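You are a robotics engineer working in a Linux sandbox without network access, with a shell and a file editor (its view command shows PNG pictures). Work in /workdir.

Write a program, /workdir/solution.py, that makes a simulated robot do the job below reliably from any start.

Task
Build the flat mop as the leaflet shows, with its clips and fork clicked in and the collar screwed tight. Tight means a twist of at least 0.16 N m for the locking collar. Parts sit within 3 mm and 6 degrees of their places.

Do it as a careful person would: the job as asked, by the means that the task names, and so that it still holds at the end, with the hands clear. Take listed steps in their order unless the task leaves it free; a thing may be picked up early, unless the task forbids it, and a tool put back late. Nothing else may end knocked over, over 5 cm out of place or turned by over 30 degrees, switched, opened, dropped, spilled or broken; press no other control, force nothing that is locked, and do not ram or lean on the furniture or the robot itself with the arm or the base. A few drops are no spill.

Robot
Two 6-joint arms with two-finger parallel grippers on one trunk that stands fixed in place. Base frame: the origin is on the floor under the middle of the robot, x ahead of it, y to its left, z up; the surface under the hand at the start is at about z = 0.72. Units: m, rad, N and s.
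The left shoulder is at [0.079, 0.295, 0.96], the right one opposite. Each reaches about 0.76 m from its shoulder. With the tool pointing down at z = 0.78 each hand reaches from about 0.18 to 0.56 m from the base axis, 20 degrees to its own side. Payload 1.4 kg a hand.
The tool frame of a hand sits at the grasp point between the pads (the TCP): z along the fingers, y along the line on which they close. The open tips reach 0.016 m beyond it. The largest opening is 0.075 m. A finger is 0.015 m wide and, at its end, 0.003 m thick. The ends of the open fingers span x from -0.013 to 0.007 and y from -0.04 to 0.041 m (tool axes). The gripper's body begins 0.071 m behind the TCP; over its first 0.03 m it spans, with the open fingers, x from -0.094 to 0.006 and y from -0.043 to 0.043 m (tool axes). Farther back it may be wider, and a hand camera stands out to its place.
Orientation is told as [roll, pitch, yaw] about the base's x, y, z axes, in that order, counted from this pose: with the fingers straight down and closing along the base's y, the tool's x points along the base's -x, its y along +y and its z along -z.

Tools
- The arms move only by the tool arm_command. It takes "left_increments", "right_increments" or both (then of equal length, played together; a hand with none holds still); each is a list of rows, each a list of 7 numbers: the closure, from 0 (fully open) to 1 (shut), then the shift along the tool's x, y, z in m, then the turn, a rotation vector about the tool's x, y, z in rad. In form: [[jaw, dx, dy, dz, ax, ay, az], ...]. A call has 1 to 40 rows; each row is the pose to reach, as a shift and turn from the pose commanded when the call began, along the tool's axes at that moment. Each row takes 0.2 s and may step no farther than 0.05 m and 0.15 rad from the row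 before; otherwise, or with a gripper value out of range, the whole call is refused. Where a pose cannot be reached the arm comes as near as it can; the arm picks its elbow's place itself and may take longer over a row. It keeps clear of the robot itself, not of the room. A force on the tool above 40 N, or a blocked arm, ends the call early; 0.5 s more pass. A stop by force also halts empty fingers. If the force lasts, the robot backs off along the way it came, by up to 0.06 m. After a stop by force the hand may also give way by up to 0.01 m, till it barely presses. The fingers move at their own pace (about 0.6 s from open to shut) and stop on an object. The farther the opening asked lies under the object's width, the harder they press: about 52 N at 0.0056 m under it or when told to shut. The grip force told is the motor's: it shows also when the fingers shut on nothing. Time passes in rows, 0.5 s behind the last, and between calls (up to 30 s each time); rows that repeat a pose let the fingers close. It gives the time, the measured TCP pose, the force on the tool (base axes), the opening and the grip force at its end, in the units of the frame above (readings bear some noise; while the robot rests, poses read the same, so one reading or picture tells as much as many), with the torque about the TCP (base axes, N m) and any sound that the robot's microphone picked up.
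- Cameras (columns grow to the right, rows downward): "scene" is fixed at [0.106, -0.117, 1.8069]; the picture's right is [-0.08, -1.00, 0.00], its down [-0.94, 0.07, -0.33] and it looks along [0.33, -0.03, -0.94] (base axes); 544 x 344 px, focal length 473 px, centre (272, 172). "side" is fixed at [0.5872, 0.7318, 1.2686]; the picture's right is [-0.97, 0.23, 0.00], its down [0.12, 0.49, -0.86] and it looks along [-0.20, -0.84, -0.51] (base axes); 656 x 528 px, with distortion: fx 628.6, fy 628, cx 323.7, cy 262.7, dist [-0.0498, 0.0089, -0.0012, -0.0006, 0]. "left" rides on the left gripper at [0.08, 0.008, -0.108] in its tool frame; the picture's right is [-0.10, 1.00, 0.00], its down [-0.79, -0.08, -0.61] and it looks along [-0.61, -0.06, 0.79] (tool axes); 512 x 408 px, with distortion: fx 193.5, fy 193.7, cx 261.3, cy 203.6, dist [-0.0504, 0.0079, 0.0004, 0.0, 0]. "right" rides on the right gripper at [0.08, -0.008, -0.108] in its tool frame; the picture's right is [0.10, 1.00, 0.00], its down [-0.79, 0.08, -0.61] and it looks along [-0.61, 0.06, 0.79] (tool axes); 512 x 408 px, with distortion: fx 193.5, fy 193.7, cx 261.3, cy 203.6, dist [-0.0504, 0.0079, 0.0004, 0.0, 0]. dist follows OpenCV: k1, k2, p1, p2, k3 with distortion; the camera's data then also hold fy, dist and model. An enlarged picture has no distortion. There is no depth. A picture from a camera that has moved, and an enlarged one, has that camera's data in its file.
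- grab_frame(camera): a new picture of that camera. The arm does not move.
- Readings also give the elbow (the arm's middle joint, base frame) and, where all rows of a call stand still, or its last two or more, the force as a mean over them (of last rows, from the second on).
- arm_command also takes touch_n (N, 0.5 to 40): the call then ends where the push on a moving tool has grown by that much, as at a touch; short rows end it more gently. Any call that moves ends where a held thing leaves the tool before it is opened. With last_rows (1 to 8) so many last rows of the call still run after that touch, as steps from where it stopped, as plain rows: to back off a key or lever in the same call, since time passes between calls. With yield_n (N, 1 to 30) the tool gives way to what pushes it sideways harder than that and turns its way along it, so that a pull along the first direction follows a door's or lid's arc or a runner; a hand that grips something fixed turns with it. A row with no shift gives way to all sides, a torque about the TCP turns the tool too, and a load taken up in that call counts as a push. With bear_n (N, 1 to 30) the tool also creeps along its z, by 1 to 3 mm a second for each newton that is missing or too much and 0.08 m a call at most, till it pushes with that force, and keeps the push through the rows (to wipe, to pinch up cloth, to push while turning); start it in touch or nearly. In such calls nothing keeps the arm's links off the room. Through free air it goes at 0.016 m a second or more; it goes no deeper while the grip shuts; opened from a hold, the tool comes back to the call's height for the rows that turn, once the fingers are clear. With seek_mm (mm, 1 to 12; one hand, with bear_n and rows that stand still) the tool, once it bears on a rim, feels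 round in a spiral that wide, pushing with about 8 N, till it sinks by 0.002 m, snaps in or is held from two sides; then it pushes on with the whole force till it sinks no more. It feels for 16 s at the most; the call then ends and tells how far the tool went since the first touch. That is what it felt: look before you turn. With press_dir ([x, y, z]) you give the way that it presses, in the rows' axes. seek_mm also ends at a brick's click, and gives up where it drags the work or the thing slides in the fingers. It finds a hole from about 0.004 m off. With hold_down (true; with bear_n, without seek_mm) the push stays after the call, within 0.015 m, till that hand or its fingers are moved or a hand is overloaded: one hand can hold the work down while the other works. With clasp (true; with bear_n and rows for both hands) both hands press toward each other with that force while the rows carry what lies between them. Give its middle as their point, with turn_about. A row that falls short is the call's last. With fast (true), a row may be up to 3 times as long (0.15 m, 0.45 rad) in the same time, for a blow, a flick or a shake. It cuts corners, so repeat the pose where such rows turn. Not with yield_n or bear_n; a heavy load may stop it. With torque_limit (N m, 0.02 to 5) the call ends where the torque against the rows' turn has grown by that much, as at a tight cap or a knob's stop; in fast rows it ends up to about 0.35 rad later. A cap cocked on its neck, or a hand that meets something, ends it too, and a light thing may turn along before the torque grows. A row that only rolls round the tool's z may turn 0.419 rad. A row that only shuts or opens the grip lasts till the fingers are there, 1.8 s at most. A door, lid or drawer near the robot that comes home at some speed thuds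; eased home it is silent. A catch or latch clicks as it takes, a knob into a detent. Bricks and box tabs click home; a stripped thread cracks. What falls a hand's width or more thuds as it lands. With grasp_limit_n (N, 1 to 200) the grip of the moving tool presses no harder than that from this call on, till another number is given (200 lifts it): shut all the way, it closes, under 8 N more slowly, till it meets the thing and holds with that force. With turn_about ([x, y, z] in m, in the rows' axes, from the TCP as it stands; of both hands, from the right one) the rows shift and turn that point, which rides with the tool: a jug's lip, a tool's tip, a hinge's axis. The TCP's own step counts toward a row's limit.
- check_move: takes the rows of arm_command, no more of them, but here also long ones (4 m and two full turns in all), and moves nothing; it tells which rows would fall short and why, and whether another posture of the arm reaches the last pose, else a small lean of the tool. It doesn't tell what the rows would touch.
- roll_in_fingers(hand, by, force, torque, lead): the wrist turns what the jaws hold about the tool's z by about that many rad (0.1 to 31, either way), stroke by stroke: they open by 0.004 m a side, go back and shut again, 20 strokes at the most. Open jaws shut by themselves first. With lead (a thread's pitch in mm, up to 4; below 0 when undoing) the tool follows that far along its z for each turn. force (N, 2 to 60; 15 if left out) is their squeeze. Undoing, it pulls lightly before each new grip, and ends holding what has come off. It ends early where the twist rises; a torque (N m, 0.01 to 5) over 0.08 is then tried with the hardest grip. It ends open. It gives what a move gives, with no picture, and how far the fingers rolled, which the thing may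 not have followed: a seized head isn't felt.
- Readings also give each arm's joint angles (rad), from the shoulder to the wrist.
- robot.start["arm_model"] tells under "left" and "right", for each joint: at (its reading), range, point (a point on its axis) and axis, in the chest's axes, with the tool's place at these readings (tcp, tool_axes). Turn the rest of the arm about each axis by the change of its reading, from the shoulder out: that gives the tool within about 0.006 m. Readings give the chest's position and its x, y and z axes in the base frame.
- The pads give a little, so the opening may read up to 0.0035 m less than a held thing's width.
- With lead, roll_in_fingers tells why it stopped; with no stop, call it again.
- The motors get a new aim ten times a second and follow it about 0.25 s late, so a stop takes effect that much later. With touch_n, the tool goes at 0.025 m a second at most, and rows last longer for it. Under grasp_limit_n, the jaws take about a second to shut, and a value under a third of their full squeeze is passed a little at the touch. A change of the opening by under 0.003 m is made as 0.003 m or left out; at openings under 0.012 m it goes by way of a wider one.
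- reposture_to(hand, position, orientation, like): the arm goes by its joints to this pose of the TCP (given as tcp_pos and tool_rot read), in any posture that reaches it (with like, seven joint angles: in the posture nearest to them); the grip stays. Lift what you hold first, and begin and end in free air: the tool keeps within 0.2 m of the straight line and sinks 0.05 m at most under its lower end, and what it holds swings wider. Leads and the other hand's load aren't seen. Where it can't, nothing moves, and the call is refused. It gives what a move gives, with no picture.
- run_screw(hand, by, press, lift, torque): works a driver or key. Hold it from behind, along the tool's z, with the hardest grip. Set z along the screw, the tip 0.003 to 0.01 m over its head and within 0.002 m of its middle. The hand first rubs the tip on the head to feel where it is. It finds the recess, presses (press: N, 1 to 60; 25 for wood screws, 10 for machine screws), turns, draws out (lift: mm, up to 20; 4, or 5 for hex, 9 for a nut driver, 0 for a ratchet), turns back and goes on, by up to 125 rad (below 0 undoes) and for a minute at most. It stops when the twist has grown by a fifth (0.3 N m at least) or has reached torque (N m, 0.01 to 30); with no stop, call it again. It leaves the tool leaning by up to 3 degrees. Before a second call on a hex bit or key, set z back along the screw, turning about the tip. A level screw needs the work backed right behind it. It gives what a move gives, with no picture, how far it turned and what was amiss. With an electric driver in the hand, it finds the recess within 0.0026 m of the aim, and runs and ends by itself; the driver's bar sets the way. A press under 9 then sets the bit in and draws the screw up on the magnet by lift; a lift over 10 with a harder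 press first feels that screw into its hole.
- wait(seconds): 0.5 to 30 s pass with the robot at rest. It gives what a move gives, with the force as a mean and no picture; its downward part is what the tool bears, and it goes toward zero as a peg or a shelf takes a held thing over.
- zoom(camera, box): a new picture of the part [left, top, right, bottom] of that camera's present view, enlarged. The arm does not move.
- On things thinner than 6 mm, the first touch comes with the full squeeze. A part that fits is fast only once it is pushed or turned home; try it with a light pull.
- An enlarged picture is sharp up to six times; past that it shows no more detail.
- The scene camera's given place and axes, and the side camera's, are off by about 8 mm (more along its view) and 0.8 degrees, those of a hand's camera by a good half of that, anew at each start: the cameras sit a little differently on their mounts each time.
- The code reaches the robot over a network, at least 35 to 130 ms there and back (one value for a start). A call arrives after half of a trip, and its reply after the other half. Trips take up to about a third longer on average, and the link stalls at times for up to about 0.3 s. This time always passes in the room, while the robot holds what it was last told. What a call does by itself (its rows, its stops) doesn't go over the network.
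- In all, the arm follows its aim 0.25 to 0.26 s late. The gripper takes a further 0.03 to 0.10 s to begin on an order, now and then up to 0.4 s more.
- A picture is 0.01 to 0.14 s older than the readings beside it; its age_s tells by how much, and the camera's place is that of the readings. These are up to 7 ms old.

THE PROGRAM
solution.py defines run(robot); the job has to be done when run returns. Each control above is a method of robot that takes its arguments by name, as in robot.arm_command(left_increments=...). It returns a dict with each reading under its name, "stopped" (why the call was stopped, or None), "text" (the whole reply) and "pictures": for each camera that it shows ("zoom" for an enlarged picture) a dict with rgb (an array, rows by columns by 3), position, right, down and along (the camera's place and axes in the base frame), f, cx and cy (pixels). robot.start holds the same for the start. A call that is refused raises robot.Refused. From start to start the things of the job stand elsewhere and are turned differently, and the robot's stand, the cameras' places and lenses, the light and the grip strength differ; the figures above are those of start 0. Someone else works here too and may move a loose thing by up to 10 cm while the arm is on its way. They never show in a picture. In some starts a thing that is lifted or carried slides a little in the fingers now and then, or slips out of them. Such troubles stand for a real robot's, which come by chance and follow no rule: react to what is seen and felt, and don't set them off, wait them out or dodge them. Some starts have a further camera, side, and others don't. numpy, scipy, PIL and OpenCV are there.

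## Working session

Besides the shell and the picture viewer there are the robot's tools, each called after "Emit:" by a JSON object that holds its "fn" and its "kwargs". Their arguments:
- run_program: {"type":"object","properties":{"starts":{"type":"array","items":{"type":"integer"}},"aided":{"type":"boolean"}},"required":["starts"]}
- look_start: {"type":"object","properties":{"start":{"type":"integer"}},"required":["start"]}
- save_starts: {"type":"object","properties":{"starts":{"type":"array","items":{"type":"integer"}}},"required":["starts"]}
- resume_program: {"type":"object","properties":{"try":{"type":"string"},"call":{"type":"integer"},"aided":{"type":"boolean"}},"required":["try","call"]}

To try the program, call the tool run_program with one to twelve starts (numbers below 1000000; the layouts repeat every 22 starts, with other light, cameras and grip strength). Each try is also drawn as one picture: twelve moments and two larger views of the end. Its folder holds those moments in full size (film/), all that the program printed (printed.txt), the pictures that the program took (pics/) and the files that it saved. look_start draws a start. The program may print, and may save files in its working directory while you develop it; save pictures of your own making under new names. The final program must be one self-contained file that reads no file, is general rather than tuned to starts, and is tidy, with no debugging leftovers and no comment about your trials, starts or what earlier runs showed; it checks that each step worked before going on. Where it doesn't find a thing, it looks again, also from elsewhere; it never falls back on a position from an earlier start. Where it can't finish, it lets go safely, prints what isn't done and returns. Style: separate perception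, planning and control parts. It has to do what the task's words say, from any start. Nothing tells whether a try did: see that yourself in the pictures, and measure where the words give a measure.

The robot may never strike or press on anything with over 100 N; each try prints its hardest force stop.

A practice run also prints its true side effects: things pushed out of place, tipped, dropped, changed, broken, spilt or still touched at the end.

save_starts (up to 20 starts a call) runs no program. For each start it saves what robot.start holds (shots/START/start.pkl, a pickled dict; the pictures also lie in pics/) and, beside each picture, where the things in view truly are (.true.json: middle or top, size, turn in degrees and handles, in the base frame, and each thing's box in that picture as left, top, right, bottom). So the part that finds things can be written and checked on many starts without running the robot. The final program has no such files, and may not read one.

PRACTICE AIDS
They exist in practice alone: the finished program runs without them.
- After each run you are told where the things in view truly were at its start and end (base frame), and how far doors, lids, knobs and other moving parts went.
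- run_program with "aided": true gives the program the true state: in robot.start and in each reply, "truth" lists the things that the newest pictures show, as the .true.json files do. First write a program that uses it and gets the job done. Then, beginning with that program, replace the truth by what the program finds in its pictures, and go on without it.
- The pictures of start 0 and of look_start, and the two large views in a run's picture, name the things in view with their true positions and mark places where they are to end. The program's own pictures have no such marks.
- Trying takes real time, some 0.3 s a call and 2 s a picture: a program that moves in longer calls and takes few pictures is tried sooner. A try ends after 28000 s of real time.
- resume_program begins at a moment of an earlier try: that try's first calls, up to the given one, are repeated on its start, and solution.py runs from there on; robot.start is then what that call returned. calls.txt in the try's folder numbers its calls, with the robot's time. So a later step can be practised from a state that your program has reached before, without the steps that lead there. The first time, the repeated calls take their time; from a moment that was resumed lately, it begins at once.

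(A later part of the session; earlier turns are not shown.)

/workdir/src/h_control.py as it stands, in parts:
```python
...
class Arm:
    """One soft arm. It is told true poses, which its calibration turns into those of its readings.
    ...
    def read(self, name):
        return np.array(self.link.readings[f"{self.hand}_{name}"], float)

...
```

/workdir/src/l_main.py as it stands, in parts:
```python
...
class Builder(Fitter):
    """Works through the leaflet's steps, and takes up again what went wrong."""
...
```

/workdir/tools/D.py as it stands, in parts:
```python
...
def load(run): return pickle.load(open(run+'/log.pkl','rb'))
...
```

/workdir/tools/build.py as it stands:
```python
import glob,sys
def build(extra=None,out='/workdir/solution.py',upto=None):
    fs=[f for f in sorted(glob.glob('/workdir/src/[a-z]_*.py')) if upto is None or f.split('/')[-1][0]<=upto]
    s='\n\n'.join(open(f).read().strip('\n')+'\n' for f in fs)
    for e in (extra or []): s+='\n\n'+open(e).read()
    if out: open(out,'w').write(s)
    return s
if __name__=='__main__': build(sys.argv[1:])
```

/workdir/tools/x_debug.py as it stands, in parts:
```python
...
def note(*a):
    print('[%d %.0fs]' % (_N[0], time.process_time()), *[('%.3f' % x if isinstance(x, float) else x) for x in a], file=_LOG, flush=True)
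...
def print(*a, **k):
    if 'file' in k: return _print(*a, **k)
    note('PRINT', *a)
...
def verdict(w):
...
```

Emit:
{"fn": "resume_program", "kwargs": {"try": "088_start173", "call": 165, "aided": true}}

```text
start 173: the program ran to its end; ended at 251 s after 4 calls; force stops 0; side effects: fm clip1 is still touched; picture: runs/092_start173/film.png
truly, at the start (base frame, m): mop plate middle [0.382, -0.069, 0.729], turned 158.0 degrees; handle socket middle [0.653, -0.023, 0.759], turned -83.0 degrees; pivot pin middle [0.594, -0.396, 0.728], turned 161.0 degrees; handle tube middle [0.545, -0.261, 0.834], turned -61.0 degrees; cloth clip middle [0.344, 0.193, 0.73], turned 14.0 degrees; cloth clip middle [0.688, 0.231, 0.73], turned -14.0 degrees; cloth clip middle [0.588, -0.158, 0.73], turned 56.0 degrees; cloth clip middle [0.46, 0.163, 0.73], turned 111.0 degrees; swivel fork middle [0.548, 0.07, 0.736], turned 178.0 degrees; locking collar middle [0.5, -0.381, 0.733], turned -7.0 degrees; brown card box right back ear middle [0.472, 0.528, 0.721], turned to 0.0 degrees (shut 90.0, open 0.0); brown card box right lid wing middle [0.482, 0.421, 0.721], turned to 0.0 degrees (shut 90.0, open 0.0); handle stand middle [0.545, -0.261, 0.745], turned -61.0 degrees; brown card box right side middle [0.472, 0.637, 0.721], turned to 0.0 degrees (shut 90.0, open 0.0); brown card box back wall middle [0.583, 0.528, 0.721], turned to -0.0 degrees (shut 90.0, open 0.0); brown card box lid middle [0.583, 0.424, 0.721], turned to 0.0 degrees (shut 90.0, open 0.0)
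truly, at the end (base frame, m): mop plate middle [0.398, -0.034, 0.729], turned 166.0 degrees; handle socket middle [0.653, -0.023, 0.759], turned -83.0 degrees; pivot pin middle [0.594, -0.396, 0.728], turned 161.0 degrees; handle tube middle [0.545, -0.261, 0.834], turned -61.0 degrees; cloth clip middle [0.3, -0.033, 0.739], turned -133.0 degrees; cloth clip middle [0.413, 0.081, 0.73], turned -3.0 degrees; cloth clip middle [0.588, -0.158, 0.73], turned 56.0 degrees; cloth clip middle [0.311, 0.011, 0.739], turned 110.0 degrees; swivel fork middle [0.548, 0.07, 0.736], turned 178.0 degrees; locking collar middle [0.5, -0.381, 0.733], turned -7.0 degrees; brown card box lid flap middle [0.583, 0.325, 0.721], turned to 0.0 degrees (shut 90.0, open 0.0); brown card box right lid wing middle [0.482, 0.421, 0.721], turned to 0.0 degrees (shut 90.0, open 0.0); handle stand middle [0.545, -0.261, 0.745], turned -61.0 degrees; brown card box lid middle [0.583, 0.424, 0.721], turned to 0.0 degrees (shut 90.0, open 0.0); brown card box left lid wing middle [0.684, 0.421, 0.721], turned to 0.0 degrees (shut 90.0, open 0.0)
truly, parts that move: brown card box right back ear turns from 90 (shut) to 0 (open) degrees: 0 at the start, 0 to 0 on the way, 0 at the end; brown card box right lid wing turns from 90 (shut) to 0 (open) degrees: 0 at the start, 0 to 0 on the way, 0 at the end; brown card box right side turns from 90 (shut) to 0 (open) degrees: 0 at the start, 0 to 0 on the way, 0 at the end; brown card box back wall turns from 90 (shut) to 0 (open) degrees: -0 at the start, -0 to -0 on the way, -0 at the end; brown card box lid turns from 90 (shut) to 0 (open) degrees: 0 at the start, 0 to 0 on the way, 0 at the end; brown card box lid flap turns from 90 (shut) to 0 (open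) degrees: 0 at the start, 0 to 0 on the way, 0 at the end; brown card box left lid wing turns from 90 (shut) to 0 (open) degrees: 0 at the start, 0 to 0 on the way, 0 at the end
```

Emit:
{"fn": "resume_program", "kwargs": {"try": "088_start173", "call": 179, "aided": true}}

```text
start 173: the program ran to its end; ended at 268 s after 4 calls; force stops 1, the hardest at 40 N; side effects: fm clip1 is still touched; picture: runs/093_start173/film.png
truly, at the start (base frame, m): mop plate middle [0.382, -0.069, 0.729], turned 158.0 degrees; handle socket middle [0.653, -0.023, 0.759], turned -83.0 degrees; pivot pin middle [0.594, -0.396, 0.728], turned 161.0 degrees; handle tube middle [0.545, -0.261, 0.834], turned -61.0 degrees; cloth clip middle [0.344, 0.193, 0.73], turned 14.0 degrees; cloth clip middle [0.688, 0.231, 0.73], turned -14.0 degrees; cloth clip middle [0.588, -0.158, 0.73], turned 56.0 degrees; cloth clip middle [0.46, 0.163, 0.73], turned 111.0 degrees; swivel fork middle [0.548, 0.07, 0.736], turned 178.0 degrees; locking collar middle [0.5, -0.381, 0.733], turned -7.0 degrees; brown card box right back ear middle [0.472, 0.528, 0.721], turned to 0.0 degrees (shut 90.0, open 0.0); brown card box right lid wing middle [0.482, 0.421, 0.721], turned to 0.0 degrees (shut 90.0, open 0.0); handle stand middle [0.545, -0.261, 0.745], turned -61.0 degrees; brown card box right side middle [0.472, 0.637, 0.721], turned to 0.0 degrees (shut 90.0, open 0.0); brown card box back wall middle [0.583, 0.528, 0.721], turned to -0.0 degrees (shut 90.0, open 0.0); brown card box lid middle [0.583, 0.424, 0.721], turned to 0.0 degrees (shut 90.0, open 0.0)
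truly, at the end (base frame, m): mop plate middle [0.398, -0.034, 0.729], turned 166.0 degrees; handle socket middle [0.653, -0.023, 0.759], turned -83.0 degrees; pivot pin middle [0.594, -0.396, 0.728], turned 161.0 degrees; handle tube middle [0.545, -0.261, 0.834], turned -61.0 degrees; cloth clip middle [0.3, -0.033, 0.739], turned -133.0 degrees; cloth clip middle [0.413, 0.133, 0.73], turned -1.0 degrees; cloth clip middle [0.588, -0.158, 0.73], turned 56.0 degrees; cloth clip middle [0.311, 0.011, 0.739], turned 110.0 degrees; swivel fork middle [0.548, 0.07, 0.736], turned 178.0 degrees; locking collar middle [0.5, -0.381, 0.733], turned -7.0 degrees; brown card box lid flap middle [0.583, 0.325, 0.721], turned to 0.0 degrees (shut 90.0, open 0.0); brown card box right lid wing middle [0.482, 0.421, 0.721], turned to 0.0 degrees (shut 90.0, open 0.0); brown card box lid middle [0.583, 0.424, 0.721], turned to 0.0 degrees (shut 90.0, open 0.0); brown card box left lid wing middle [0.684, 0.421, 0.721], turned to 0.0 degrees (shut 90.0, open 0.0); brown card box right back ear middle [0.472, 0.528, 0.721], turned to 0.0 degrees (shut 90.0, open 0.0); handle stand middle [0.545, -0.261, 0.745], turned -61.0 degrees
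truly, parts that move: brown card box right back ear turns from 90 (shut) to 0 (open) degrees: 0 at the start, 0 to 0 on the way, 0 at the end; brown card box right lid wing turns from 90 (shut) to 0 (open) degrees: 0 at the start, 0 to 0 on the way, 0 at the end; brown card box right side turns from 90 (shut) to 0 (open) degrees: 0 at the start, 0 to 0 on the way, 0 at the end; brown card box back wall turns from 90 (shut) to 0 (open) degrees: -0 at the start, -0 to -0 on the way, -0 at the end; brown card box lid turns from 90 (shut) to 0 (open) degrees: 0 at the start, 0 to 0 on the way, 0 at the end; brown card box lid flap turns from 90 (shut) to 0 (open) degrees: 0 at the start, 0 to 0 on the way, 0 at the end; brown card box left lid wing turns from 90 (shut) to 0 (open) degrees: 0 at the start, 0 to 0 on the way, 0 at the end
```

```bash
cd /workdir; for r in 091 092 093; do cut -c1-700 runs/${r}_start173/log.txt | head -8; echo; done; cat src/e_calibration.py; grep -n "def sight_plate" -A48 src/e_vision.py; grep -n "def sight_load" -A45 src/e_vision.py
```

```text
[0 1s] {'left_tcp_pos': [0.4112, -0.1901, 0.745], 'left_tool_rot': [-0.054, -0.857, -0.488], 'left_wrist_force': [-4.0, 4.7, 10.5], 'left_mean force': [-4.87, 6.29, 11.47], 'left_torque': [0.27, 0.16, -0.01], 'left_gripper_width': 0.0265, 'left_gripper_force': 52.9, 'left_joint angles': [1.018, 1.087, 0.0, 1.335, -0.084, 1.911, 0.358], 'left_elbow': [0.1931, 0.0839, 1.083], "left joints allow a turn about the tool's z of": [2.443, -1.571]} , 0.0, 1.335, -0.084, 1.911, 0.358]
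left_elbow: [0.1931, 0.0839, 1.083]
right_tcp_pos: [0.2343, -0.3643, 1.0262]
right_tool_rot: [-0.009, -0.658, -0.36]
right_wrist_force: [-0.2, 0.3, 0.1]
right_mean force: [0.64, 0.21, 0.0]
right_torque: [-0.01, -0.02, 0.01]
right_gripper_width: 0.075

[0 1s] {'left_tcp_pos': [0.4089, 0.0763, 0.7409], 'left_tool_rot': [-0.117, -0.825, 0.056], 'left_wrist_force': [-3.9, 3.5, 10.0], 'left_mean force': [-4.77, 4.74, 11.44], 'left_torque': [0.27, 0.11, 0.05], 'left_gripper_width': 0.0265, 'left_gripper_force': 52.9, 'left_joint angles': [0.686, 0.649, 0.0, 2.318, -0.567, 1.99, 0.524], 'left_elbow': [0.1991, 0.1859, 1.17], "left joints allow a turn about the tool's z of": [2.618, -1.396]} 6, 0.649, 0.0, 2.318, -0.567, 1.99, 0.524]
left_elbow: [0.1991, 0.1859, 1.17]
right_tcp_pos: [0.2349, -0.3635, 1.0258]
right_tool_rot: [-0.009, -0.654, -0.354]
right_wrist_force: [-0.3, 0.2, 0.1]
right_mean force: [0.55, 0.14, -0.01]
right_torque: [0.0, -0.02, 0.04]
right_gripper_width: 0.075

[0 1s] {'left_tcp_pos': [0.412, 0.1309, 0.7415], 'left_tool_rot': [0.07, -0.761, -0.027], 'left_wrist_force': [-0.8, -0.1, 0.6], 'left_torque': [0.02, -0.01, 0.02], 'left_gripper_width': 0.0263, 'left_gripper_force': 53.7, 'left_joint angles': [0.586, 0.599, 0.0, 2.334, -0.438, 2.009, 0.436], 'left_elbow': [0.2012, 0.207, 1.178], "left joints allow a turn about the tool's z of": [2.618, -1.571]} 354]
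right_wrist_force: [0.2, 0.4, -0.1]
right_torque: [-0.02, -0.01, 0.01]
right_gripper_width: 0.075
right_gripper_force: 0.1
right_joint angles: [-0.33, -0.752, 0.0, 2.194, 1.049, 1.595, 0.019]
right_elbow: [-0.0922, -0.248, 1.153]
left joints allow a turn about the tool's z of: [2.618, -1.571]

# =============================================================================
# Perception: where the hands truly are
# =============================================================================

def fit_fingertips(view, width):
    """Where the open fingers are in a view whose camera is given in the tool's frame."""
    shape, (right, down, along) = fingertips_shape(width), view.camera[:3, :3].T
    offsets = np.vstack([disc(15 * MM, 1.5 * MM, right, down) + depth * along for depth in mm(*range(-18, 19, 3))])
    fits = [fit_edges(shape, T, [view], belief(6 * MM, 0.4 * DEG), 2.5 * MM, expected=np.eye(4))
            for T in match(shape, [np.eye(4)], offsets, view, 2 * MM)]
    return max(fits, key=lambda fit: fit.support)


class Calibration:
    """A Kalman filter on the arms' errors, fed with the plate as seen from the hands.

    For each arm it holds six joint offsets, the shift and lean of its base and the error of its flange;
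    the last three entries are the plate's x, y and heading.
    """
    ARM_SPREAD = np.r_[0.009, 0.009, 0.009, 0.04, 0.025, 0.045, mm(6, 3, 3), 0.008, 0.008, mm(1.5, 1, 1.5), [0.005] * 3]
    SIGHT_SPREAD = np.r_[[0.9 * MM] * 3, [0.0035] * 3]

    def __init__(self):
        self.state = np.zeros(2 * len(self.ARM_SPREAD) + 3)
        self.spread = np.diag(np.r_[self.ARM_SPREAD, self.ARM_SPREAD, 1, 1, 1] ** 2)

    def errors(self, hand, state=None):
        return (self.state if state is None else state)[:-3].reshape(2, -1)[HANDS.index(hand)]

    def ends(self, hand, state=None):
        """The errors of an arm's base and of its flange, as poses."""
        errors = self.errors(hand, state)
        return shift(errors[6:9]) @ turn(np.r_[errors[9:11], 0], ARM_BASE[hand]), nudge(np.eye(4), errors[11:])

    def tool(self, hand, reading, state=None):
        """The tool's true pose at a reading."""
        base, flange = self.ends(hand, state)
        return base @ forward(hand, inverse(hand, reading)[0] + self.errors(hand, state)[:6]) @ flange

    def posture(self, hand, tools):
        """The joint readings at which the tool truly has these poses (..., 4, 4), and the spare reach."""
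        base, flange = self.ends(hand)
        q, spare = inverse(hand, inv(base) @ tools @ inv(flange))
        return q - self.errors(hand)[:6], spare

    def plate(self, state=None):
        x, y, yaw = (self.state if state is None else state)[-3:]
        return pose(rot(Z * yaw), (x, y, TABLE_Z + PLATE_TOP))

    def loosen_plate(self, spread, T=None):
        """Lets the plate have moved by about that far, to the pose T if one is given."""
        self.spread[-3:, -3:] += np.diag([spread, spread, spread / 0.1]) ** 2
        if T is not None:
            self.state[-3:] = T[0, 3], T[1, 3], heading(T[:3, 0])

    def update(self, hand, reading, fit):
        """Takes in a fit of the plate that was made with the present state."""
        in_tool = inv(self.tool(hand, reading)) @ fit.pose
        noise = np.linalg.inv(fit.information + belief(0.05, 0.3)) * 4 + np.diag(self.SIGHT_SPREAD**2)

        def miss(state):
            return gap(self.plate(state), self.tool(hand, reading, state) @ in_tool)

        state = self.state
        for _ in range(2):
            now = miss(state)
            slope = np.array([miss(state + 1e-5 * e) - now for e in np.eye(len(state))]).T / 1e-5
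            gain = self.spread @ slope.T @ np.linalg.inv(slope @ self.spread @ slope.T + noise)
            state = self.state - gain @ (now + slope @ (self.state - state))
        self.state, self.spread = state, self.spread - gain @ slope @ self.spread
184:def sight_plate(cameras, world, hand, *hints):
185-    """Fits the plate in a hand's view, which corrects both its place and the arm's errors; gives its pose.
186-
187-    What this view tells little about is taken from the earlier ones.
188-    """
189-    arm, fit = cameras.arms[hand], fit_plate(cameras, world, hand, *hints)
190-    in_tool = inv(arm.tool) @ fit.pose
191-    world.calibration.update(hand, arm.reading, fit)
192-    seen, known = arm.tool @ in_tool, belief(1.2 * MM, 0.3 * DEG)
193-    step = np.linalg.solve(fit.information / 4 + known, known @ gap(seen, world.plate))
194-    note("   fused", step[:3] * 1000, step[3:] / DEG, "of", gap(seen, world.plate)[:3] * 1000)
195-    return nudge(seen, step)
196-
197-
198-def sight_load(view, tool, load, blockers=()):
199-    """The load as a view shows it in the fingers, where it may have slid or, if nothing else fits, swung far.
200-
201-    One that other things hide is taken to sit as before. Seen from its top, a tube that has sunk in the fingers
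202-    differs by little more than its knob, so it is tried at each depth.
203-    """
204-    pads, held = tool @ shift(PADS), shift(-PADS) @ load.gripped
205-    end_on = load.kind is TUBE and np.hypot(*apply(inv(load.pose), CAMERA)[:2]) < 0.055
206-    shape, last = (end_on_tube_shape() if end_on else load.kind.shape).moved(held), tool @ load.pose @ inv(held)
207-    shown, whole = (len(visible_edges(shape, last, view, solids).points) for solids in (blockers, ()))
208-    if shown < min(whole / 2, 35):
209-        return load
210-    prior = belief(mm(1.5, 0.5, 1.5), 0.5 * DEG, tool[:3, :3])
211-    fit = kept = fit_edges(shape, last, [view], prior, 2.5 * MM, blockers, pads)
212-    prior = belief(mm(3, 0.5, 3), np.array([0.7, 2, 0.7]) * DEG, tool[:3, :3])
213-    near = range(-12, 13, 3) if end_on else [0]
214-    sunk = [kept.pose @ shift(-k * MM * held[:3, 2]) for k in range(2, 40, 2) if end_on and kept.score < 0.75]
215-    for swings, needed in ((near, 0), (range(-42, 43, 6), 0), (range(-108, 109, 6), SURE)):
216-        swung = [pads @ turn(Y * a * DEG) for a in swings]
217-        starts = match(shape, swung, disc(0.014, 2 * MM, tool[:3, 0], tool[:3, 2]), view, 2 * MM, blockers)
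218-        slid = best_fit((fit_edges(shape, T, [view], prior, 3 * MM, blockers) for T in starts + sunk), kept)
219-        note("   slid?", kept.score, slid.score, gap(pads, slid.pose)[:3] @ tool[:3, :3] * 1000, gap(pads, slid.pose)[3:] @ tool[:3, 1] / DEG)
220-        agreeing = slid.support * slid.count / (fit.support * fit.count + 1e-9)
221-        better = slid.score > fit.score + 0.18 and agreeing > 1 or slid.score > fit.score and agreeing > 1.5
222-        if better and slid.score > needed:
223-            fit = slid
224-        if fit.score > 0.45 and fit.count > 25:
225-            break
226-    if fit.score < 0.25:
227-        raise Trouble(f"the {load.kind.name} is not seen in the fingers")
228-    seen = inv(tool) @ fit.pose @ held
229-    return replace(load, pose=seen, gripped=load.gripped if fit is kept else seen)
230-
231-
232-def sight_thing(cameras, world, hand, thing, radius):
198:def sight_load(view, tool, load, blockers=()):
199-    """The load as a view shows it in the fingers, where it may have slid or, if nothing else fits, swung far.
200-
201-    One that other things hide is taken to sit as before. Seen from its top, a tube that has sunk in the fingers
202-    differs by little more than its knob, so it is tried at each depth.
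203-    """
204-    pads, held = tool @ shift(PADS), shift(-PADS) @ load.gripped
205-    end_on = load.kind is TUBE and np.hypot(*apply(inv(load.pose), CAMERA)[:2]) < 0.055
206-    shape, last = (end_on_tube_shape() if end_on else load.kind.shape).moved(held), tool @ load.pose @ inv(held)
207-    shown, whole = (len(visible_edges(shape, last, view, solids).points) for solids in (blockers, ()))
208-    if shown < min(whole / 2, 35):
209-        return load
210-    prior = belief(mm(1.5, 0.5, 1.5), 0.5 * DEG, tool[:3, :3])
211-    fit = kept = fit_edges(shape, last, [view], prior, 2.5 * MM, blockers, pads)
212-    prior = belief(mm(3, 0.5, 3), np.array([0.7, 2, 0.7]) * DEG, tool[:3, :3])
213-    near = range(-12, 13, 3) if end_on else [0]
214-    sunk = [kept.pose @ shift(-k * MM * held[:3, 2]) for k in range(2, 40, 2) if end_on and kept.score < 0.75]
215-    for swings, needed in ((near, 0), (range(-42, 43, 6), 0), (range(-108, 109, 6), SURE)):
216-        swung = [pads @ turn(Y * a * DEG) for a in swings]
217-        starts = match(shape, swung, disc(0.014, 2 * MM, tool[:3, 0], tool[:3, 2]), view, 2 * MM, blockers)
218-        slid = best_fit((fit_edges(shape, T, [view], prior, 3 * MM, blockers) for T in starts + sunk), kept)
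219-        note("   slid?", kept.score, slid.score, gap(pads, slid.pose)[:3] @ tool[:3, :3] * 1000, gap(pads, slid.pose)[3:] @ tool[:3, 1] / DEG)
220-        agreeing = slid.support * slid.count / (fit.support * fit.count + 1e-9)
221-        better = slid.score > fit.score + 0.18 and agreeing > 1 or slid.score > fit.score and agreeing > 1.5
222-        if better and slid.score > needed:
223-            fit = slid
224-        if fit.score > 0.45 and fit.count > 25:
225-            break
226-    if fit.score < 0.25:
227-        raise Trouble(f"the {load.kind.name} is not seen in the fingers")
228-    seen = inv(tool) @ fit.pose @ held
229-    return replace(load, pose=seen, gripped=load.gripped if fit is kept else seen)
230-
231-
232-def sight_thing(cameras, world, hand, thing, radius):
233-    """The pose of a loose thing within the radius of its last place, and the hand's view that shows it.
234-
235-    The socket looks much the same after a quarter turn, and is taken to be turned as before.
236-    """
237-    kind, blockers = thing.kind, world.blockers(thing)
238-    view = cameras.look(hand, around(thing.hull.corners, radius + 0.005))
239-    lean = 2 * DEG if kind is TUBE else 0.6 * DEG
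240-    prior = belief((0.02, 0.02, 2.5 * MM), (lean, lean, 0.3))
241-    turns = (0,) if not kind.period and thing.pose[2, 2] > 0.9 else (-10, 0, 10)
242-    poses = [turn(Z * a * DEG, thing.middle) @ thing.pose for a in turns]
243-    fits = [fit_edges(kind.shape, T, [view], prior, 3 * MM, blockers)
```

```bash
cd /workdir; sed -n 78,130p runs/088_start173/calls.txt | tr '\n' ';'; echo; python - <<'E'
import json,glob
import numpy as np
for f in sorted(glob.glob('runs/089_start173/pics/*.json')):
    n=int(f.split('/')[-1].split('_')[0])
    d=json.load(open(f))
    if d['position'][0]>0.48 and d['position'][1]>0.2 and d['position'][2]<0.85:
        print(f.split('/')[-1], np.round(d['position'],3), np.round(d['along'],2), round(d['f']))
E
grep -h "out of reach" runs/08[5-9]_*/log.txt runs/07*/log.txt 2>/dev/null | cut -c1-420 | head -20
```

```text
78 107.9 s arm_command;79 109.7 s arm_command;80 110.6 s arm_command;81 113.2 s arm_command;82 113.2 s zoom;83 113.5 s zoom;84 115.1 s arm_command;85 117.5 s arm_command;86 119.7 s arm_command;87 119.7 s zoom;88 121.9 s arm_command;89 124.1 s arm_command;90 125.9 s arm_command;91 127.2 s arm_command;92 128.7 s arm_command;93 130.5 s arm_command;94 130.5 s zoom;95 135.5 s arm_command;96 138.2 s arm_command;97 140.4 s arm_command;98 140.4 s zoom;99 140.6 s zoom;100 143.0 s arm_command;101 143.1 s zoom;102 143.3 s zoom;103 145.6 s arm_command;104 147.3 s arm_command;105 148.9 s arm_command;106 150.4 s arm_command;107 151.2 s arm_command;108 152.1 s arm_command;109 152.9 s arm_command;110 153.0 s zoom;111 153.3 s zoom;112 156.8 s arm_command;113 161.8 s arm_command;114 164.4 s arm_command;115 166.6 s arm_command;116 166.6 s zoom;117 169.5 s arm_command;118 171.6 s arm_command;119 173.8 s arm_command;120 175.9 s arm_command;121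 178.1 s arm_command;122 179.8 s arm_command;123 181.2 s arm_command;124 182.7 s arm_command;125 184.4 s arm_command;126 184.6 s zoom;127 192.1 s arm_command;128 192.2 s zoom;129 197.0 s arm_command;130 198.6 s arm_command;
201_zoom.json [0.519 0.277 0.823] [ 0.94 -0.28 -0.18] 1064
208_zoom.json [0.556 0.266 0.797] [ 0.94 -0.27 -0.2 ] 1145
281_zoom.json [0.562 0.262 0.791] [-0.08 -1.    0.01] 875
291_zoom.json [0.556 0.216 0.766] [-0.09 -1.    0.01] 938
[167 21s]   cmd left 5 {} F [-1.3  3.9  8.6] T [0.   0.03 0.03] w 26.3 | left hand out of reach, approached as far as the arm can: row 3 (row 3: the arm would meet the robot's body; short by 0.006 m and 0.017 rad)
[160 18s]   cmd left 5 {} F [ 1.1  0.2 16.2] T [-0.17  0.04 -0.06] w 26.2 | left hand out of reach, approached as far as the arm can: row 2 (row 2: the arm would meet the robot's body; short by 0.005 m and 0.017 rad) / heard: snap
[825 72s]   cmd right 10 {} F [-2.4  0.1  0.7] T [ 0.01 -0.02  0.  ] w 58.6 | right hand out of reach, approached as far as the arm can: row 7 (row 7: joint 6 at its end (1 is at the shoulder); short by 0.007 m and 0.017 rad)
[863 13s]   cmd left 8 {} F [ 0.3  0.5 12.8] T [ 0.02 -0.03 -0.01] w 36.7 | left hand out of reach, approached as far as the arm can: row 4 (row 4: the arm would meet the robot's body; short by 0.007 m and 0.017 rad)
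```

```bash
cd /workdir; cat > tools/x_full.py <<'F'
@guarded
def run(robot):
    s = robot.start
    note(s['stopped'], [l for l in s['text'].split('\n') if not l.startswith(('right', 'chest', 'left_grip', 'left_elb', 'left joints'))])
F
python tools/build.py tools/x_debug.py tools/x_full.py
```

```text
(no output)
```

Emit:
{"fn": "resume_program", "kwargs": {"try": "088_start173", "call": 106}}

```text
start 173: the program ran to its end; ended at 150 s after 0 calls; force stops 0; side effects: fm clip0 is still touched; picture: runs/094_start173/film.png
truly, at the start (base frame, m): mop plate middle [0.382, -0.069, 0.729], turned 158.0 degrees; handle socket middle [0.653, -0.023, 0.759], turned -83.0 degrees; pivot pin middle [0.594, -0.396, 0.728], turned 161.0 degrees; handle tube middle [0.545, -0.261, 0.834], turned -61.0 degrees; cloth clip middle [0.344, 0.193, 0.73], turned 14.0 degrees; cloth clip middle [0.688, 0.231, 0.73], turned -14.0 degrees; cloth clip middle [0.588, -0.158, 0.73], turned 56.0 degrees; cloth clip middle [0.46, 0.163, 0.73], turned 111.0 degrees; swivel fork middle [0.548, 0.07, 0.736], turned 178.0 degrees; locking collar middle [0.5, -0.381, 0.733], turned -7.0 degrees; brown card box right back ear middle [0.472, 0.528, 0.721], turned to 0.0 degrees (shut 90.0, open 0.0); brown card box right lid wing middle [0.482, 0.421, 0.721], turned to 0.0 degrees (shut 90.0, open 0.0); handle stand middle [0.545, -0.261, 0.745], turned -61.0 degrees; brown card box right side middle [0.472, 0.637, 0.721], turned to 0.0 degrees (shut 90.0, open 0.0); brown card box back wall middle [0.583, 0.528, 0.721], turned to -0.0 degrees (shut 90.0, open 0.0); brown card box lid middle [0.583, 0.424, 0.721], turned to 0.0 degrees (shut 90.0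, open 0.0)
truly, at the end (base frame, m): mop plate middle [0.382, -0.069, 0.729], turned 158.0 degrees; handle socket middle [0.653, -0.023, 0.759], turned -83.0 degrees; pivot pin middle [0.594, -0.396, 0.728], turned 161.0 degrees; handle tube middle [0.545, -0.261, 0.834], turned -61.0 degrees; cloth clip middle [0.285, -0.055, 0.739], turned -141.0 degrees; cloth clip middle [0.688, 0.231, 0.73], turned -14.0 degrees; cloth clip middle [0.588, -0.158, 0.73], turned 56.0 degrees; cloth clip middle [0.303, -0.012, 0.739], turned 102.0 degrees; swivel fork middle [0.548, 0.07, 0.736], turned 178.0 degrees; locking collar middle [0.5, -0.381, 0.733], turned -7.0 degrees; handle stand middle [0.545, -0.261, 0.745], turned -61.0 degrees
truly, parts that move: brown card box right back ear turns from 90 (shut) to 0 (open) degrees: 0 at the start, 0 to 0 on the way, 0 at the end; brown card box right lid wing turns from 90 (shut) to 0 (open) degrees: 0 at the start, 0 to 0 on the way, 0 at the end; brown card box right side turns from 90 (shut) to 0 (open) degrees: 0 at the start, 0 to 0 on the way, 0 at the end; brown card box back wall turns from 90 (shut) to 0 (open) degrees: -0 at the start, -0 to -0 on the way, -0 at the end; brown card box lid turns from 90 (shut) to 0 (open) degrees: 0 at the start, 0 to 0 on the way, 0 at the end; brown card box lid flap turns from 90 (shut) to 0 (open) degrees: 0 at the start, 0 to 0 on the way, 0 at the end; brown card box left lid wing turns from 90 (shut) to 0 (open) degrees: 0 at the start, 0 to 0 on the way, 0 at the end
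```

Emit:
{"fn": "resume_program", "kwargs": {"try": "088_start173", "call": 107}}

```text
start 173: the program ran to its end; ended at 151 s after 0 calls; force stops 0; side effects: fm clip0 is still touched; picture: runs/095_start173/film.png
truly, at the start (base frame, m): mop plate middle [0.382, -0.069, 0.729], turned 158.0 degrees; handle socket middle [0.653, -0.023, 0.759], turned -83.0 degrees; pivot pin middle [0.594, -0.396, 0.728], turned 161.0 degrees; handle tube middle [0.545, -0.261, 0.834], turned -61.0 degrees; cloth clip middle [0.344, 0.193, 0.73], turned 14.0 degrees; cloth clip middle [0.688, 0.231, 0.73], turned -14.0 degrees; cloth clip middle [0.588, -0.158, 0.73], turned 56.0 degrees; cloth clip middle [0.46, 0.163, 0.73], turned 111.0 degrees; swivel fork middle [0.548, 0.07, 0.736], turned 178.0 degrees; locking collar middle [0.5, -0.381, 0.733], turned -7.0 degrees; brown card box right back ear middle [0.472, 0.528, 0.721], turned to 0.0 degrees (shut 90.0, open 0.0); brown card box right lid wing middle [0.482, 0.421, 0.721], turned to 0.0 degrees (shut 90.0, open 0.0); handle stand middle [0.545, -0.261, 0.745], turned -61.0 degrees; brown card box right side middle [0.472, 0.637, 0.721], turned to 0.0 degrees (shut 90.0, open 0.0); brown card box back wall middle [0.583, 0.528, 0.721], turned to -0.0 degrees (shut 90.0, open 0.0); brown card box lid middle [0.583, 0.424, 0.721], turned to 0.0 degrees (shut 90.0, open 0.0)
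truly, at the end (base frame, m): mop plate middle [0.382, -0.069, 0.729], turned 158.0 degrees; handle socket middle [0.653, -0.023, 0.759], turned -83.0 degrees; pivot pin middle [0.594, -0.396, 0.728], turned 161.0 degrees; handle tube middle [0.545, -0.261, 0.834], turned -61.0 degrees; cloth clip middle [0.285, -0.055, 0.739], turned -141.0 degrees; cloth clip middle [0.688, 0.231, 0.73], turned -14.0 degrees; cloth clip middle [0.588, -0.158, 0.73], turned 56.0 degrees; cloth clip middle [0.303, -0.012, 0.739], turned 102.0 degrees; swivel fork middle [0.548, 0.07, 0.736], turned 178.0 degrees; locking collar middle [0.5, -0.381, 0.733], turned -7.0 degrees; handle stand middle [0.545, -0.261, 0.745], turned -61.0 degrees
truly, parts that move: brown card box right back ear turns from 90 (shut) to 0 (open) degrees: 0 at the start, 0 to 0 on the way, 0 at the end; brown card box right lid wing turns from 90 (shut) to 0 (open) degrees: 0 at the start, 0 to 0 on the way, 0 at the end; brown card box right side turns from 90 (shut) to 0 (open) degrees: 0 at the start, 0 to 0 on the way, 0 at the end; brown card box back wall turns from 90 (shut) to 0 (open) degrees: -0 at the start, -0 to -0 on the way, -0 at the end; brown card box lid turns from 90 (shut) to 0 (open) degrees: 0 at the start, 0 to 0 on the way, 0 at the end
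```

Emit:
{"fn": "resume_program", "kwargs": {"try": "088_start173", "call": 109}}

```text
start 173: the program ran to its end; ended at 153 s after 0 calls; force stops 0; side effects: fm plate is still touched; picture: runs/096_start173/film.png
truly, at the start (base frame, m): mop plate middle [0.382, -0.069, 0.729], turned 158.0 degrees; handle socket middle [0.653, -0.023, 0.759], turned -83.0 degrees; pivot pin middle [0.594, -0.396, 0.728], turned 161.0 degrees; handle tube middle [0.545, -0.261, 0.834], turned -61.0 degrees; cloth clip middle [0.344, 0.193, 0.73], turned 14.0 degrees; cloth clip middle [0.688, 0.231, 0.73], turned -14.0 degrees; cloth clip middle [0.588, -0.158, 0.73], turned 56.0 degrees; cloth clip middle [0.46, 0.163, 0.73], turned 111.0 degrees; swivel fork middle [0.548, 0.07, 0.736], turned 178.0 degrees; locking collar middle [0.5, -0.381, 0.733], turned -7.0 degrees; brown card box right back ear middle [0.472, 0.528, 0.721], turned to 0.0 degrees (shut 90.0, open 0.0); brown card box right lid wing middle [0.482, 0.421, 0.721], turned to 0.0 degrees (shut 90.0, open 0.0); handle stand middle [0.545, -0.261, 0.745], turned -61.0 degrees; brown card box right side middle [0.472, 0.637, 0.721], turned to 0.0 degrees (shut 90.0, open 0.0); brown card box back wall middle [0.583, 0.528, 0.721], turned to -0.0 degrees (shut 90.0, open 0.0); brown card box lid middle [0.583, 0.424, 0.721], turned to 0.0 degrees (shut 90.0, open 0.0)
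truly, at the end (base frame, m): mop plate middle [0.382, -0.069, 0.729], turned 158.0 degrees; handle socket middle [0.653, -0.023, 0.759], turned -83.0 degrees; pivot pin middle [0.594, -0.396, 0.728], turned 161.0 degrees; handle tube middle [0.545, -0.261, 0.834], turned -61.0 degrees; cloth clip middle [0.285, -0.055, 0.739], turned -141.0 degrees; cloth clip middle [0.688, 0.231, 0.73], turned -14.0 degrees; cloth clip middle [0.588, -0.158, 0.73], turned 56.0 degrees; cloth clip middle [0.303, -0.012, 0.739], turned 102.0 degrees; swivel fork middle [0.548, 0.07, 0.736], turned 178.0 degrees; locking collar middle [0.5, -0.381, 0.733], turned -7.0 degrees; handle stand middle [0.545, -0.261, 0.745], turned -61.0 degrees
truly, parts that move: brown card box right back ear turns from 90 (shut) to 0 (open) degrees: 0 at the start, 0 to 0 on the way, 0 at the end; brown card box right lid wing turns from 90 (shut) to 0 (open) degrees: 0 at the start, 0 to 0 on the way, 0 at the end; brown card box right side turns from 90 (shut) to 0 (open) degrees: 0 at the start, 0 to 0 on the way, 0 at the end; brown card box back wall turns from 90 (shut) to 0 (open) degrees: -0 at the start, -0 to -0 on the way, -0 at the end; brown card box lid turns from 90 (shut) to 0 (open) degrees: 0 at the start, 0 to 0 on the way, 0 at the end
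```

Emit:
{"fn": "resume_program", "kwargs": {"try": "088_start173", "call": 112}}

```text
start 173: the program ran to its end; ended at 157 s after 0 calls; force stops 0; side effects: fm plate is still touched; picture: runs/097_start173/film.png
truly, at the start (base frame, m): mop plate middle [0.382, -0.069, 0.729], turned 158.0 degrees; handle socket middle [0.653, -0.023, 0.759], turned -83.0 degrees; pivot pin middle [0.594, -0.396, 0.728], turned 161.0 degrees; handle tube middle [0.545, -0.261, 0.834], turned -61.0 degrees; cloth clip middle [0.344, 0.193, 0.73], turned 14.0 degrees; cloth clip middle [0.688, 0.231, 0.73], turned -14.0 degrees; cloth clip middle [0.588, -0.158, 0.73], turned 56.0 degrees; cloth clip middle [0.46, 0.163, 0.73], turned 111.0 degrees; swivel fork middle [0.548, 0.07, 0.736], turned 178.0 degrees; locking collar middle [0.5, -0.381, 0.733], turned -7.0 degrees; brown card box right back ear middle [0.472, 0.528, 0.721], turned to 0.0 degrees (shut 90.0, open 0.0); brown card box right lid wing middle [0.482, 0.421, 0.721], turned to 0.0 degrees (shut 90.0, open 0.0); handle stand middle [0.545, -0.261, 0.745], turned -61.0 degrees; brown card box right side middle [0.472, 0.637, 0.721], turned to 0.0 degrees (shut 90.0, open 0.0); brown card box back wall middle [0.583, 0.528, 0.721], turned to -0.0 degrees (shut 90.0, open 0.0); brown card box lid middle [0.583, 0.424, 0.721], turned to 0.0 degrees (shut 90.0, open 0.0)
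truly, at the end (base frame, m): mop plate middle [0.382, -0.069, 0.729], turned 158.0 degrees; handle socket middle [0.653, -0.023, 0.759], turned -83.0 degrees; pivot pin middle [0.594, -0.396, 0.728], turned 161.0 degrees; handle tube middle [0.545, -0.261, 0.834], turned -61.0 degrees; cloth clip middle [0.285, -0.055, 0.739], turned -141.0 degrees; cloth clip middle [0.688, 0.231, 0.73], turned -14.0 degrees; cloth clip middle [0.588, -0.158, 0.73], turned 56.0 degrees; cloth clip middle [0.303, -0.012, 0.739], turned 102.0 degrees; swivel fork middle [0.548, 0.07, 0.736], turned 178.0 degrees; locking collar middle [0.5, -0.381, 0.733], turned -7.0 degrees; handle stand middle [0.545, -0.261, 0.745], turned -61.0 degrees
truly, parts that move: brown card box right back ear turns from 90 (shut) to 0 (open) degrees: 0 at the start, 0 to 0 on the way, 0 at the end; brown card box right lid wing turns from 90 (shut) to 0 (open) degrees: 0 at the start, 0 to 0 on the way, 0 at the end; brown card box right side turns from 90 (shut) to 0 (open) degrees: 0 at the start, 0 to 0 on the way, 0 at the end; brown card box back wall turns from 90 (shut) to 0 (open) degrees: -0 at the start, -0 to -0 on the way, -0 at the end; brown card box lid turns from 90 (shut) to 0 (open) degrees: 0 at the start, 0 to 0 on the way, 0 at the end
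```

```bash
cd /workdir; for r in 094 095 096 097; do cut -c1-900 runs/${r}_start173/log.txt | head -1; echo; done
```

```text
[0 1s] None ['time: 150.4', 'left_tcp_pos: [0.2799, -0.0567, 0.7562]', 'left_tool_rot: [-0.002, -0.012, -2.728]', 'left_wrist_force: [0.2, -0.6, 19.3]', 'left_mean force: [0.13, -0.53, 19.4]', 'left_torque: [-0.14, 0.08, -0.03]', 'left_joint angles: [1.119, 0.805, 0.0, 1.623, 0.716, 1.559, -1.611]', 'heard: snap']

[0 1s] None ['time: 151.2', 'left_tcp_pos: [0.2797, -0.0566, 0.7563]', 'left_tool_rot: [-0.004, -0.012, -2.728]', 'left_wrist_force: [-0.7, 1.5, 18.0]', 'left_torque: [-0.22, 0.02, -0.03]', 'left_joint angles: [1.119, 0.805, 0.0, 1.623, 0.717, 1.559, -1.609]', "left hand out of reach, approached as far as the arm can: row 1 (row 1: the arm would meet the robot's body; short by 0.005 m and 0.017 rad)"]

[0 1s] None ['time: 152.9', 'left_tcp_pos: [0.2769, -0.0515, 0.7551]', 'left_tool_rot: [-0.023, -0.014, -2.722]', 'left_wrist_force: [-0.5, 0.7, 18.5]', 'left_torque: [-0.38, -0.01, -0.02]', 'left_joint angles: [1.119, 0.805, 0.0, 1.63, 0.73, 1.557, -1.604]', "left hand out of reach, approached as far as the arm can: row 1 (row 1: the arm would meet the robot's body; short by 0.008 m and 0.0 rad)"]

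[0 1s] None ['time: 156.8', 'left_tcp_pos: [0.2763, -0.05, 0.7552]', 'left_tool_rot: [-0.03, -0.01, -2.721]', 'left_wrist_force: [-0.9, 1.5, 18.5]', 'left_mean force: [-1.22, 2.37, 18.21]', 'left_torque: [-0.33, 0.0, -0.02]', 'left_joint angles: [1.121, 0.805, 0.0, 1.63, 0.737, 1.562, -1.6]']
```

```bash
cd /workdir; cat src/k_screw.py; grep -n "\.play(\|\.follow(\|\.relax(\|guessed" src/*.py | cut -c1-170; python - <<'E'
import re,glob,numpy as np
g=[]
for f in glob.glob('runs/08[1-9]_*/log.txt')+glob.glob('runs/07*/log.txt'):
    for l in open(f):
        if '   lead ' in l:
            v=np.array(l.rsplit('[',1)[1].rstrip(']\n').split(),float); g.append(np.linalg.norm(v))
print(len(g), np.percentile(g,[50,90,99,99.9,100]))
E
```

```text
# =============================================================================
# Control: screwing the collar tight
# =============================================================================

SCREW_PRESS, MOST_TURNS = 5.0, 6
USUAL_FRICTION, TWIST_RISING, TWIST_ENOUGH, TWIST_AIM = 0.1, 0.09, 0.185, 0.215


class Screwing:
    """Strokes of one hand round the tube. The first is made in the air, to learn what the aims must lead by.

    The torque read during the free strokes is the joints' friction; what comes on top of it is the collar's twist.
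    """

    def __init__(self, worker):
        self.worker, self.world = worker, worker.world
        self.collar = COLLAR_SEAT @ shift(5 * MM * Z)
        hand, self.orbit = plan_orbit(self.world, self.world.plate @ self.collar)
        self.arm, self.leads, self.friction = worker.arms[hand], [], []
        self.approach = None

    def sight(self):
        """The tool's poses along the stroke, after a look at the plate."""
        self.world.calibration.loosen_plate(2 * MM)
        return sight_plate(self.worker.cameras, self.world, self.arm.hand, 0.01) @ self.collar @ self.orbit

    def rehearse(self):
        arm, tools = self.arm, self.world.plate @ self.collar @ self.orbit
        self.worker.park(other_hand(arm.hand))
        arm.open_to(COLLAR_WIDTH + FINGER_GAP + 8 * MM)
        self.worker.go(arm.hand, tools[0] @ shift(-0.04 * Z))
        tools = self.sight()
        arm.slide(tools[0], 0.006)
        self.approach = Approach(arm, tools[0], tools[1, :3, 3] - tools[0, :3, 3])
        self.approach.settle(tools[0], 1 * MM)
        self.leads = [self.approach.leads[-1]]
        for tool in tools[1:]:
            aim = arm.posture(tool) + np.mean(self.leads[-2:], axis=0)
            arm.play([forward(arm.hand, aim)] * 3)
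            self.leads.append(aim - arm.posture())
        sight_plate(self.worker.cameras, self.world, arm.hand, 0.01)
        self.turn_back(tools)

    def turn_back(self, tools):
        self.arm.follow([self.arm.posture(tool) for tool in (*tools[::-4], tools[0])])

    def stroke(self):
        """Grips the collar, turns it as far as the hand can and lets it go; gives its twist if it has got tight."""
        arm, link, tools = self.arm, self.worker.link, self.sight()
        self.approach.settle(tools[0], 0.8 * MM)
        centre, marks = apply(tools[0], PADS), np.arange(len(tools))
        aims = np.array([q + lead + give(arm.hand, q, centre, -SCREW_PRESS * Z)
                         for q, lead in zip(map(arm.posture, tools), self.leads)])
        friction = np.mean(self.friction or [np.full(len(marks), USUAL_FRICTION)], axis=0)
        friction = np.convolve(np.pad(friction, 2, "edge"), np.ones(5) / 5, "valid")
        torques, twists, at = [], [0.0], 0.0
        try:
            arm.open_to(0)
            if abs(arm.width + 1.5 * MM - COLLAR_WIDTH) > 3 * MM:
                raise Trouble("the fingers missed the collar")
            self.refasten()
            arm.follow([aims[0]], 0.3)
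            latched = link.latched
            while at < marks[-1] - 0.01 and np.mean(twists[-3:]) < TWIST_AIM and link.latched >= latched:
                at = min(at + (1 / 3 if max(twists[-2:]) > TWIST_RISING or at < 0.9 else 1), marks[-1])
                arm.play([forward(arm.hand, [np.interp(at, marks, column) for column in aims.T])] * 4)
                arm.lead = self.leads[round(at)]
                lever = np.cross(arm.tool[:3, 3] - centre, arm.read("wrist_force"))
                torques.append((at, arm.read("torque")[2] + lever[2]))
                twists.append(torques[-1][1] - np.interp(at, marks, friction))
                _turned(self, at, torques[-1][1], twists[-1], centre)
            twist = max(twists[-3:]) if link.latched < latched else np.mean(twists[-3:])
            self.refasten()
        finally:
            arm.relax()
            arm.open_to(COLLAR_WIDTH + FINGER_GAP)
        if not self.friction or max(np.convolve(twists, np.ones(3) / 3)) < TWIST_RISING:
            self.friction.append(np.interp(marks, *np.transpose(torques)))
        self.turn_back(tools[:int(at) + 1])
        return twist if twist >= TWIST_ENOUGH else None

    def refasten(self):
        """If the fork has been heard to come loose, presses it back in through the gripped collar."""
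        if not self.worker.link.latched:
            self.arm.relax()
            self.worker.bear(self.arm, PADS, (8, 14, 18, 22))

    def run(self):
        """Turns the collar till it is tight."""
        self.rehearse()
        try:
            for _ in range(int(MOST_TURNS * 60 / (len(self.orbit) - 1)) + 1):
                twist = self.stroke()
                if twist:
                    print(f"The collar has taken a twist of {twist:.2f} N m.")
                    return
            raise Trouble("the collar does not get tight")
        finally:
            self.arm.slide(self.arm.tool @ shift(-0.045 * Z), 0.006)
src/h_control.py:27:    Its aim is the pose last commanded, which is only guessed after a call that has stopped or fallen short. Its
src/h_control.py:34:        self.aim, self.guessed = self.reading, False
src/h_control.py:71:                self.aim, self.guessed = played[int(short[1]) - 1] if leaning and not stopped else self.reading, True
src/h_control.py:84:        return self.play(aims + aims[-1:] * 2, leaning)
src/h_control.py:88:        if self.guessed:
src/h_control.py:89:            self.aim, self.guessed = self.reading, False
src/h_control.py:91:        self.follow(np.clip(postures, JOINT_LOW + 0.02, JOINT_HIGH - 0.02))
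src/h_control.py:100:        self.play(aims + aims[-1:] * 2)
src/h_control.py:105:        return self.follow([q + self.lead + give(self.hand, q, point, force)], 0.3, leaning=True)
src/h_control.py:108:        self.follow([self.posture() + self.lead], 0.4)
src/h_control.py:112:        self.play([self.aim])
src/h_control.py:121:            self.relax()
src/h_control.py:144:            arm.follow([aim + self.run_up, aim + self.run_up, aim], 0.5)
src/i_worker.py:269:        arm.relax()
src/j_fitter.py:107:        A camera that looks from the side can't tell how far off they are; that way, the tool goes to a guessed place.
src/j_fitter.py:136:            arm.relax()
src/j_fitter.py:178:            arm.relax()
src/j_fitter.py:204:                arm.relax()
src/j_fitter.py:220:            arm.relax()
src/j_fitter.py:230:        arm.relax()
src/j_fitter.py:248:                arm.relax()
src/j_fitter.py:251:                arm.relax()
src/j_fitter.py:272:        arm.relax()
src/j_fitter.py:284:            arm.relax()
src/j_fitter.py:354:            arm.relax()
src/k_screw.py:39:            arm.play([forward(arm.hand, aim)] * 3)
src/k_screw.py:45:        self.arm.follow([self.arm.posture(tool) for tool in (*tools[::-4], tools[0])])
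src/k_screw.py:62:            arm.follow([aims[0]], 0.3)
src/k_screw.py:66:                arm.play([forward(arm.hand, [np.interp(at, marks, column) for column in aims.T])] * 4)
src/k_screw.py:75:            arm.relax()
src/k_screw.py:85:            self.arm.relax()
1100 [ 3.51996427  5.64621631  7.54989433  8.53718308 13.3820402 ]
```

```bash
cd /workdir; cat > tools/x_full.py <<'F'
_play = Arm.play
_ROWS = []
def _play_logged(self, aims, leaning=False):
    r = _play(self, aims, leaning)
    _ROWS.append((_N[0], self.hand, self.guessed, self.aim.copy(), self.reading, self.read('wrist_force'), self.read('torque'), self.link.readings.get(self.hand + '_mean force'), len(aims), self.width))
    if len(_ROWS) % 20 == 0: pickle.dump(_ROWS, open('rows.pkl', 'wb'))
    return r
Arm.play = _play_logged
@guarded
def run(robot):
    w = Builder(robot)
    w.build()
    pickle.dump(_ROWS, open('rows.pkl', 'wb'))
    verdict(w)
F
python tools/build.py tools/x_debug.py tools/x_full.py
```

```text
(no output)
```

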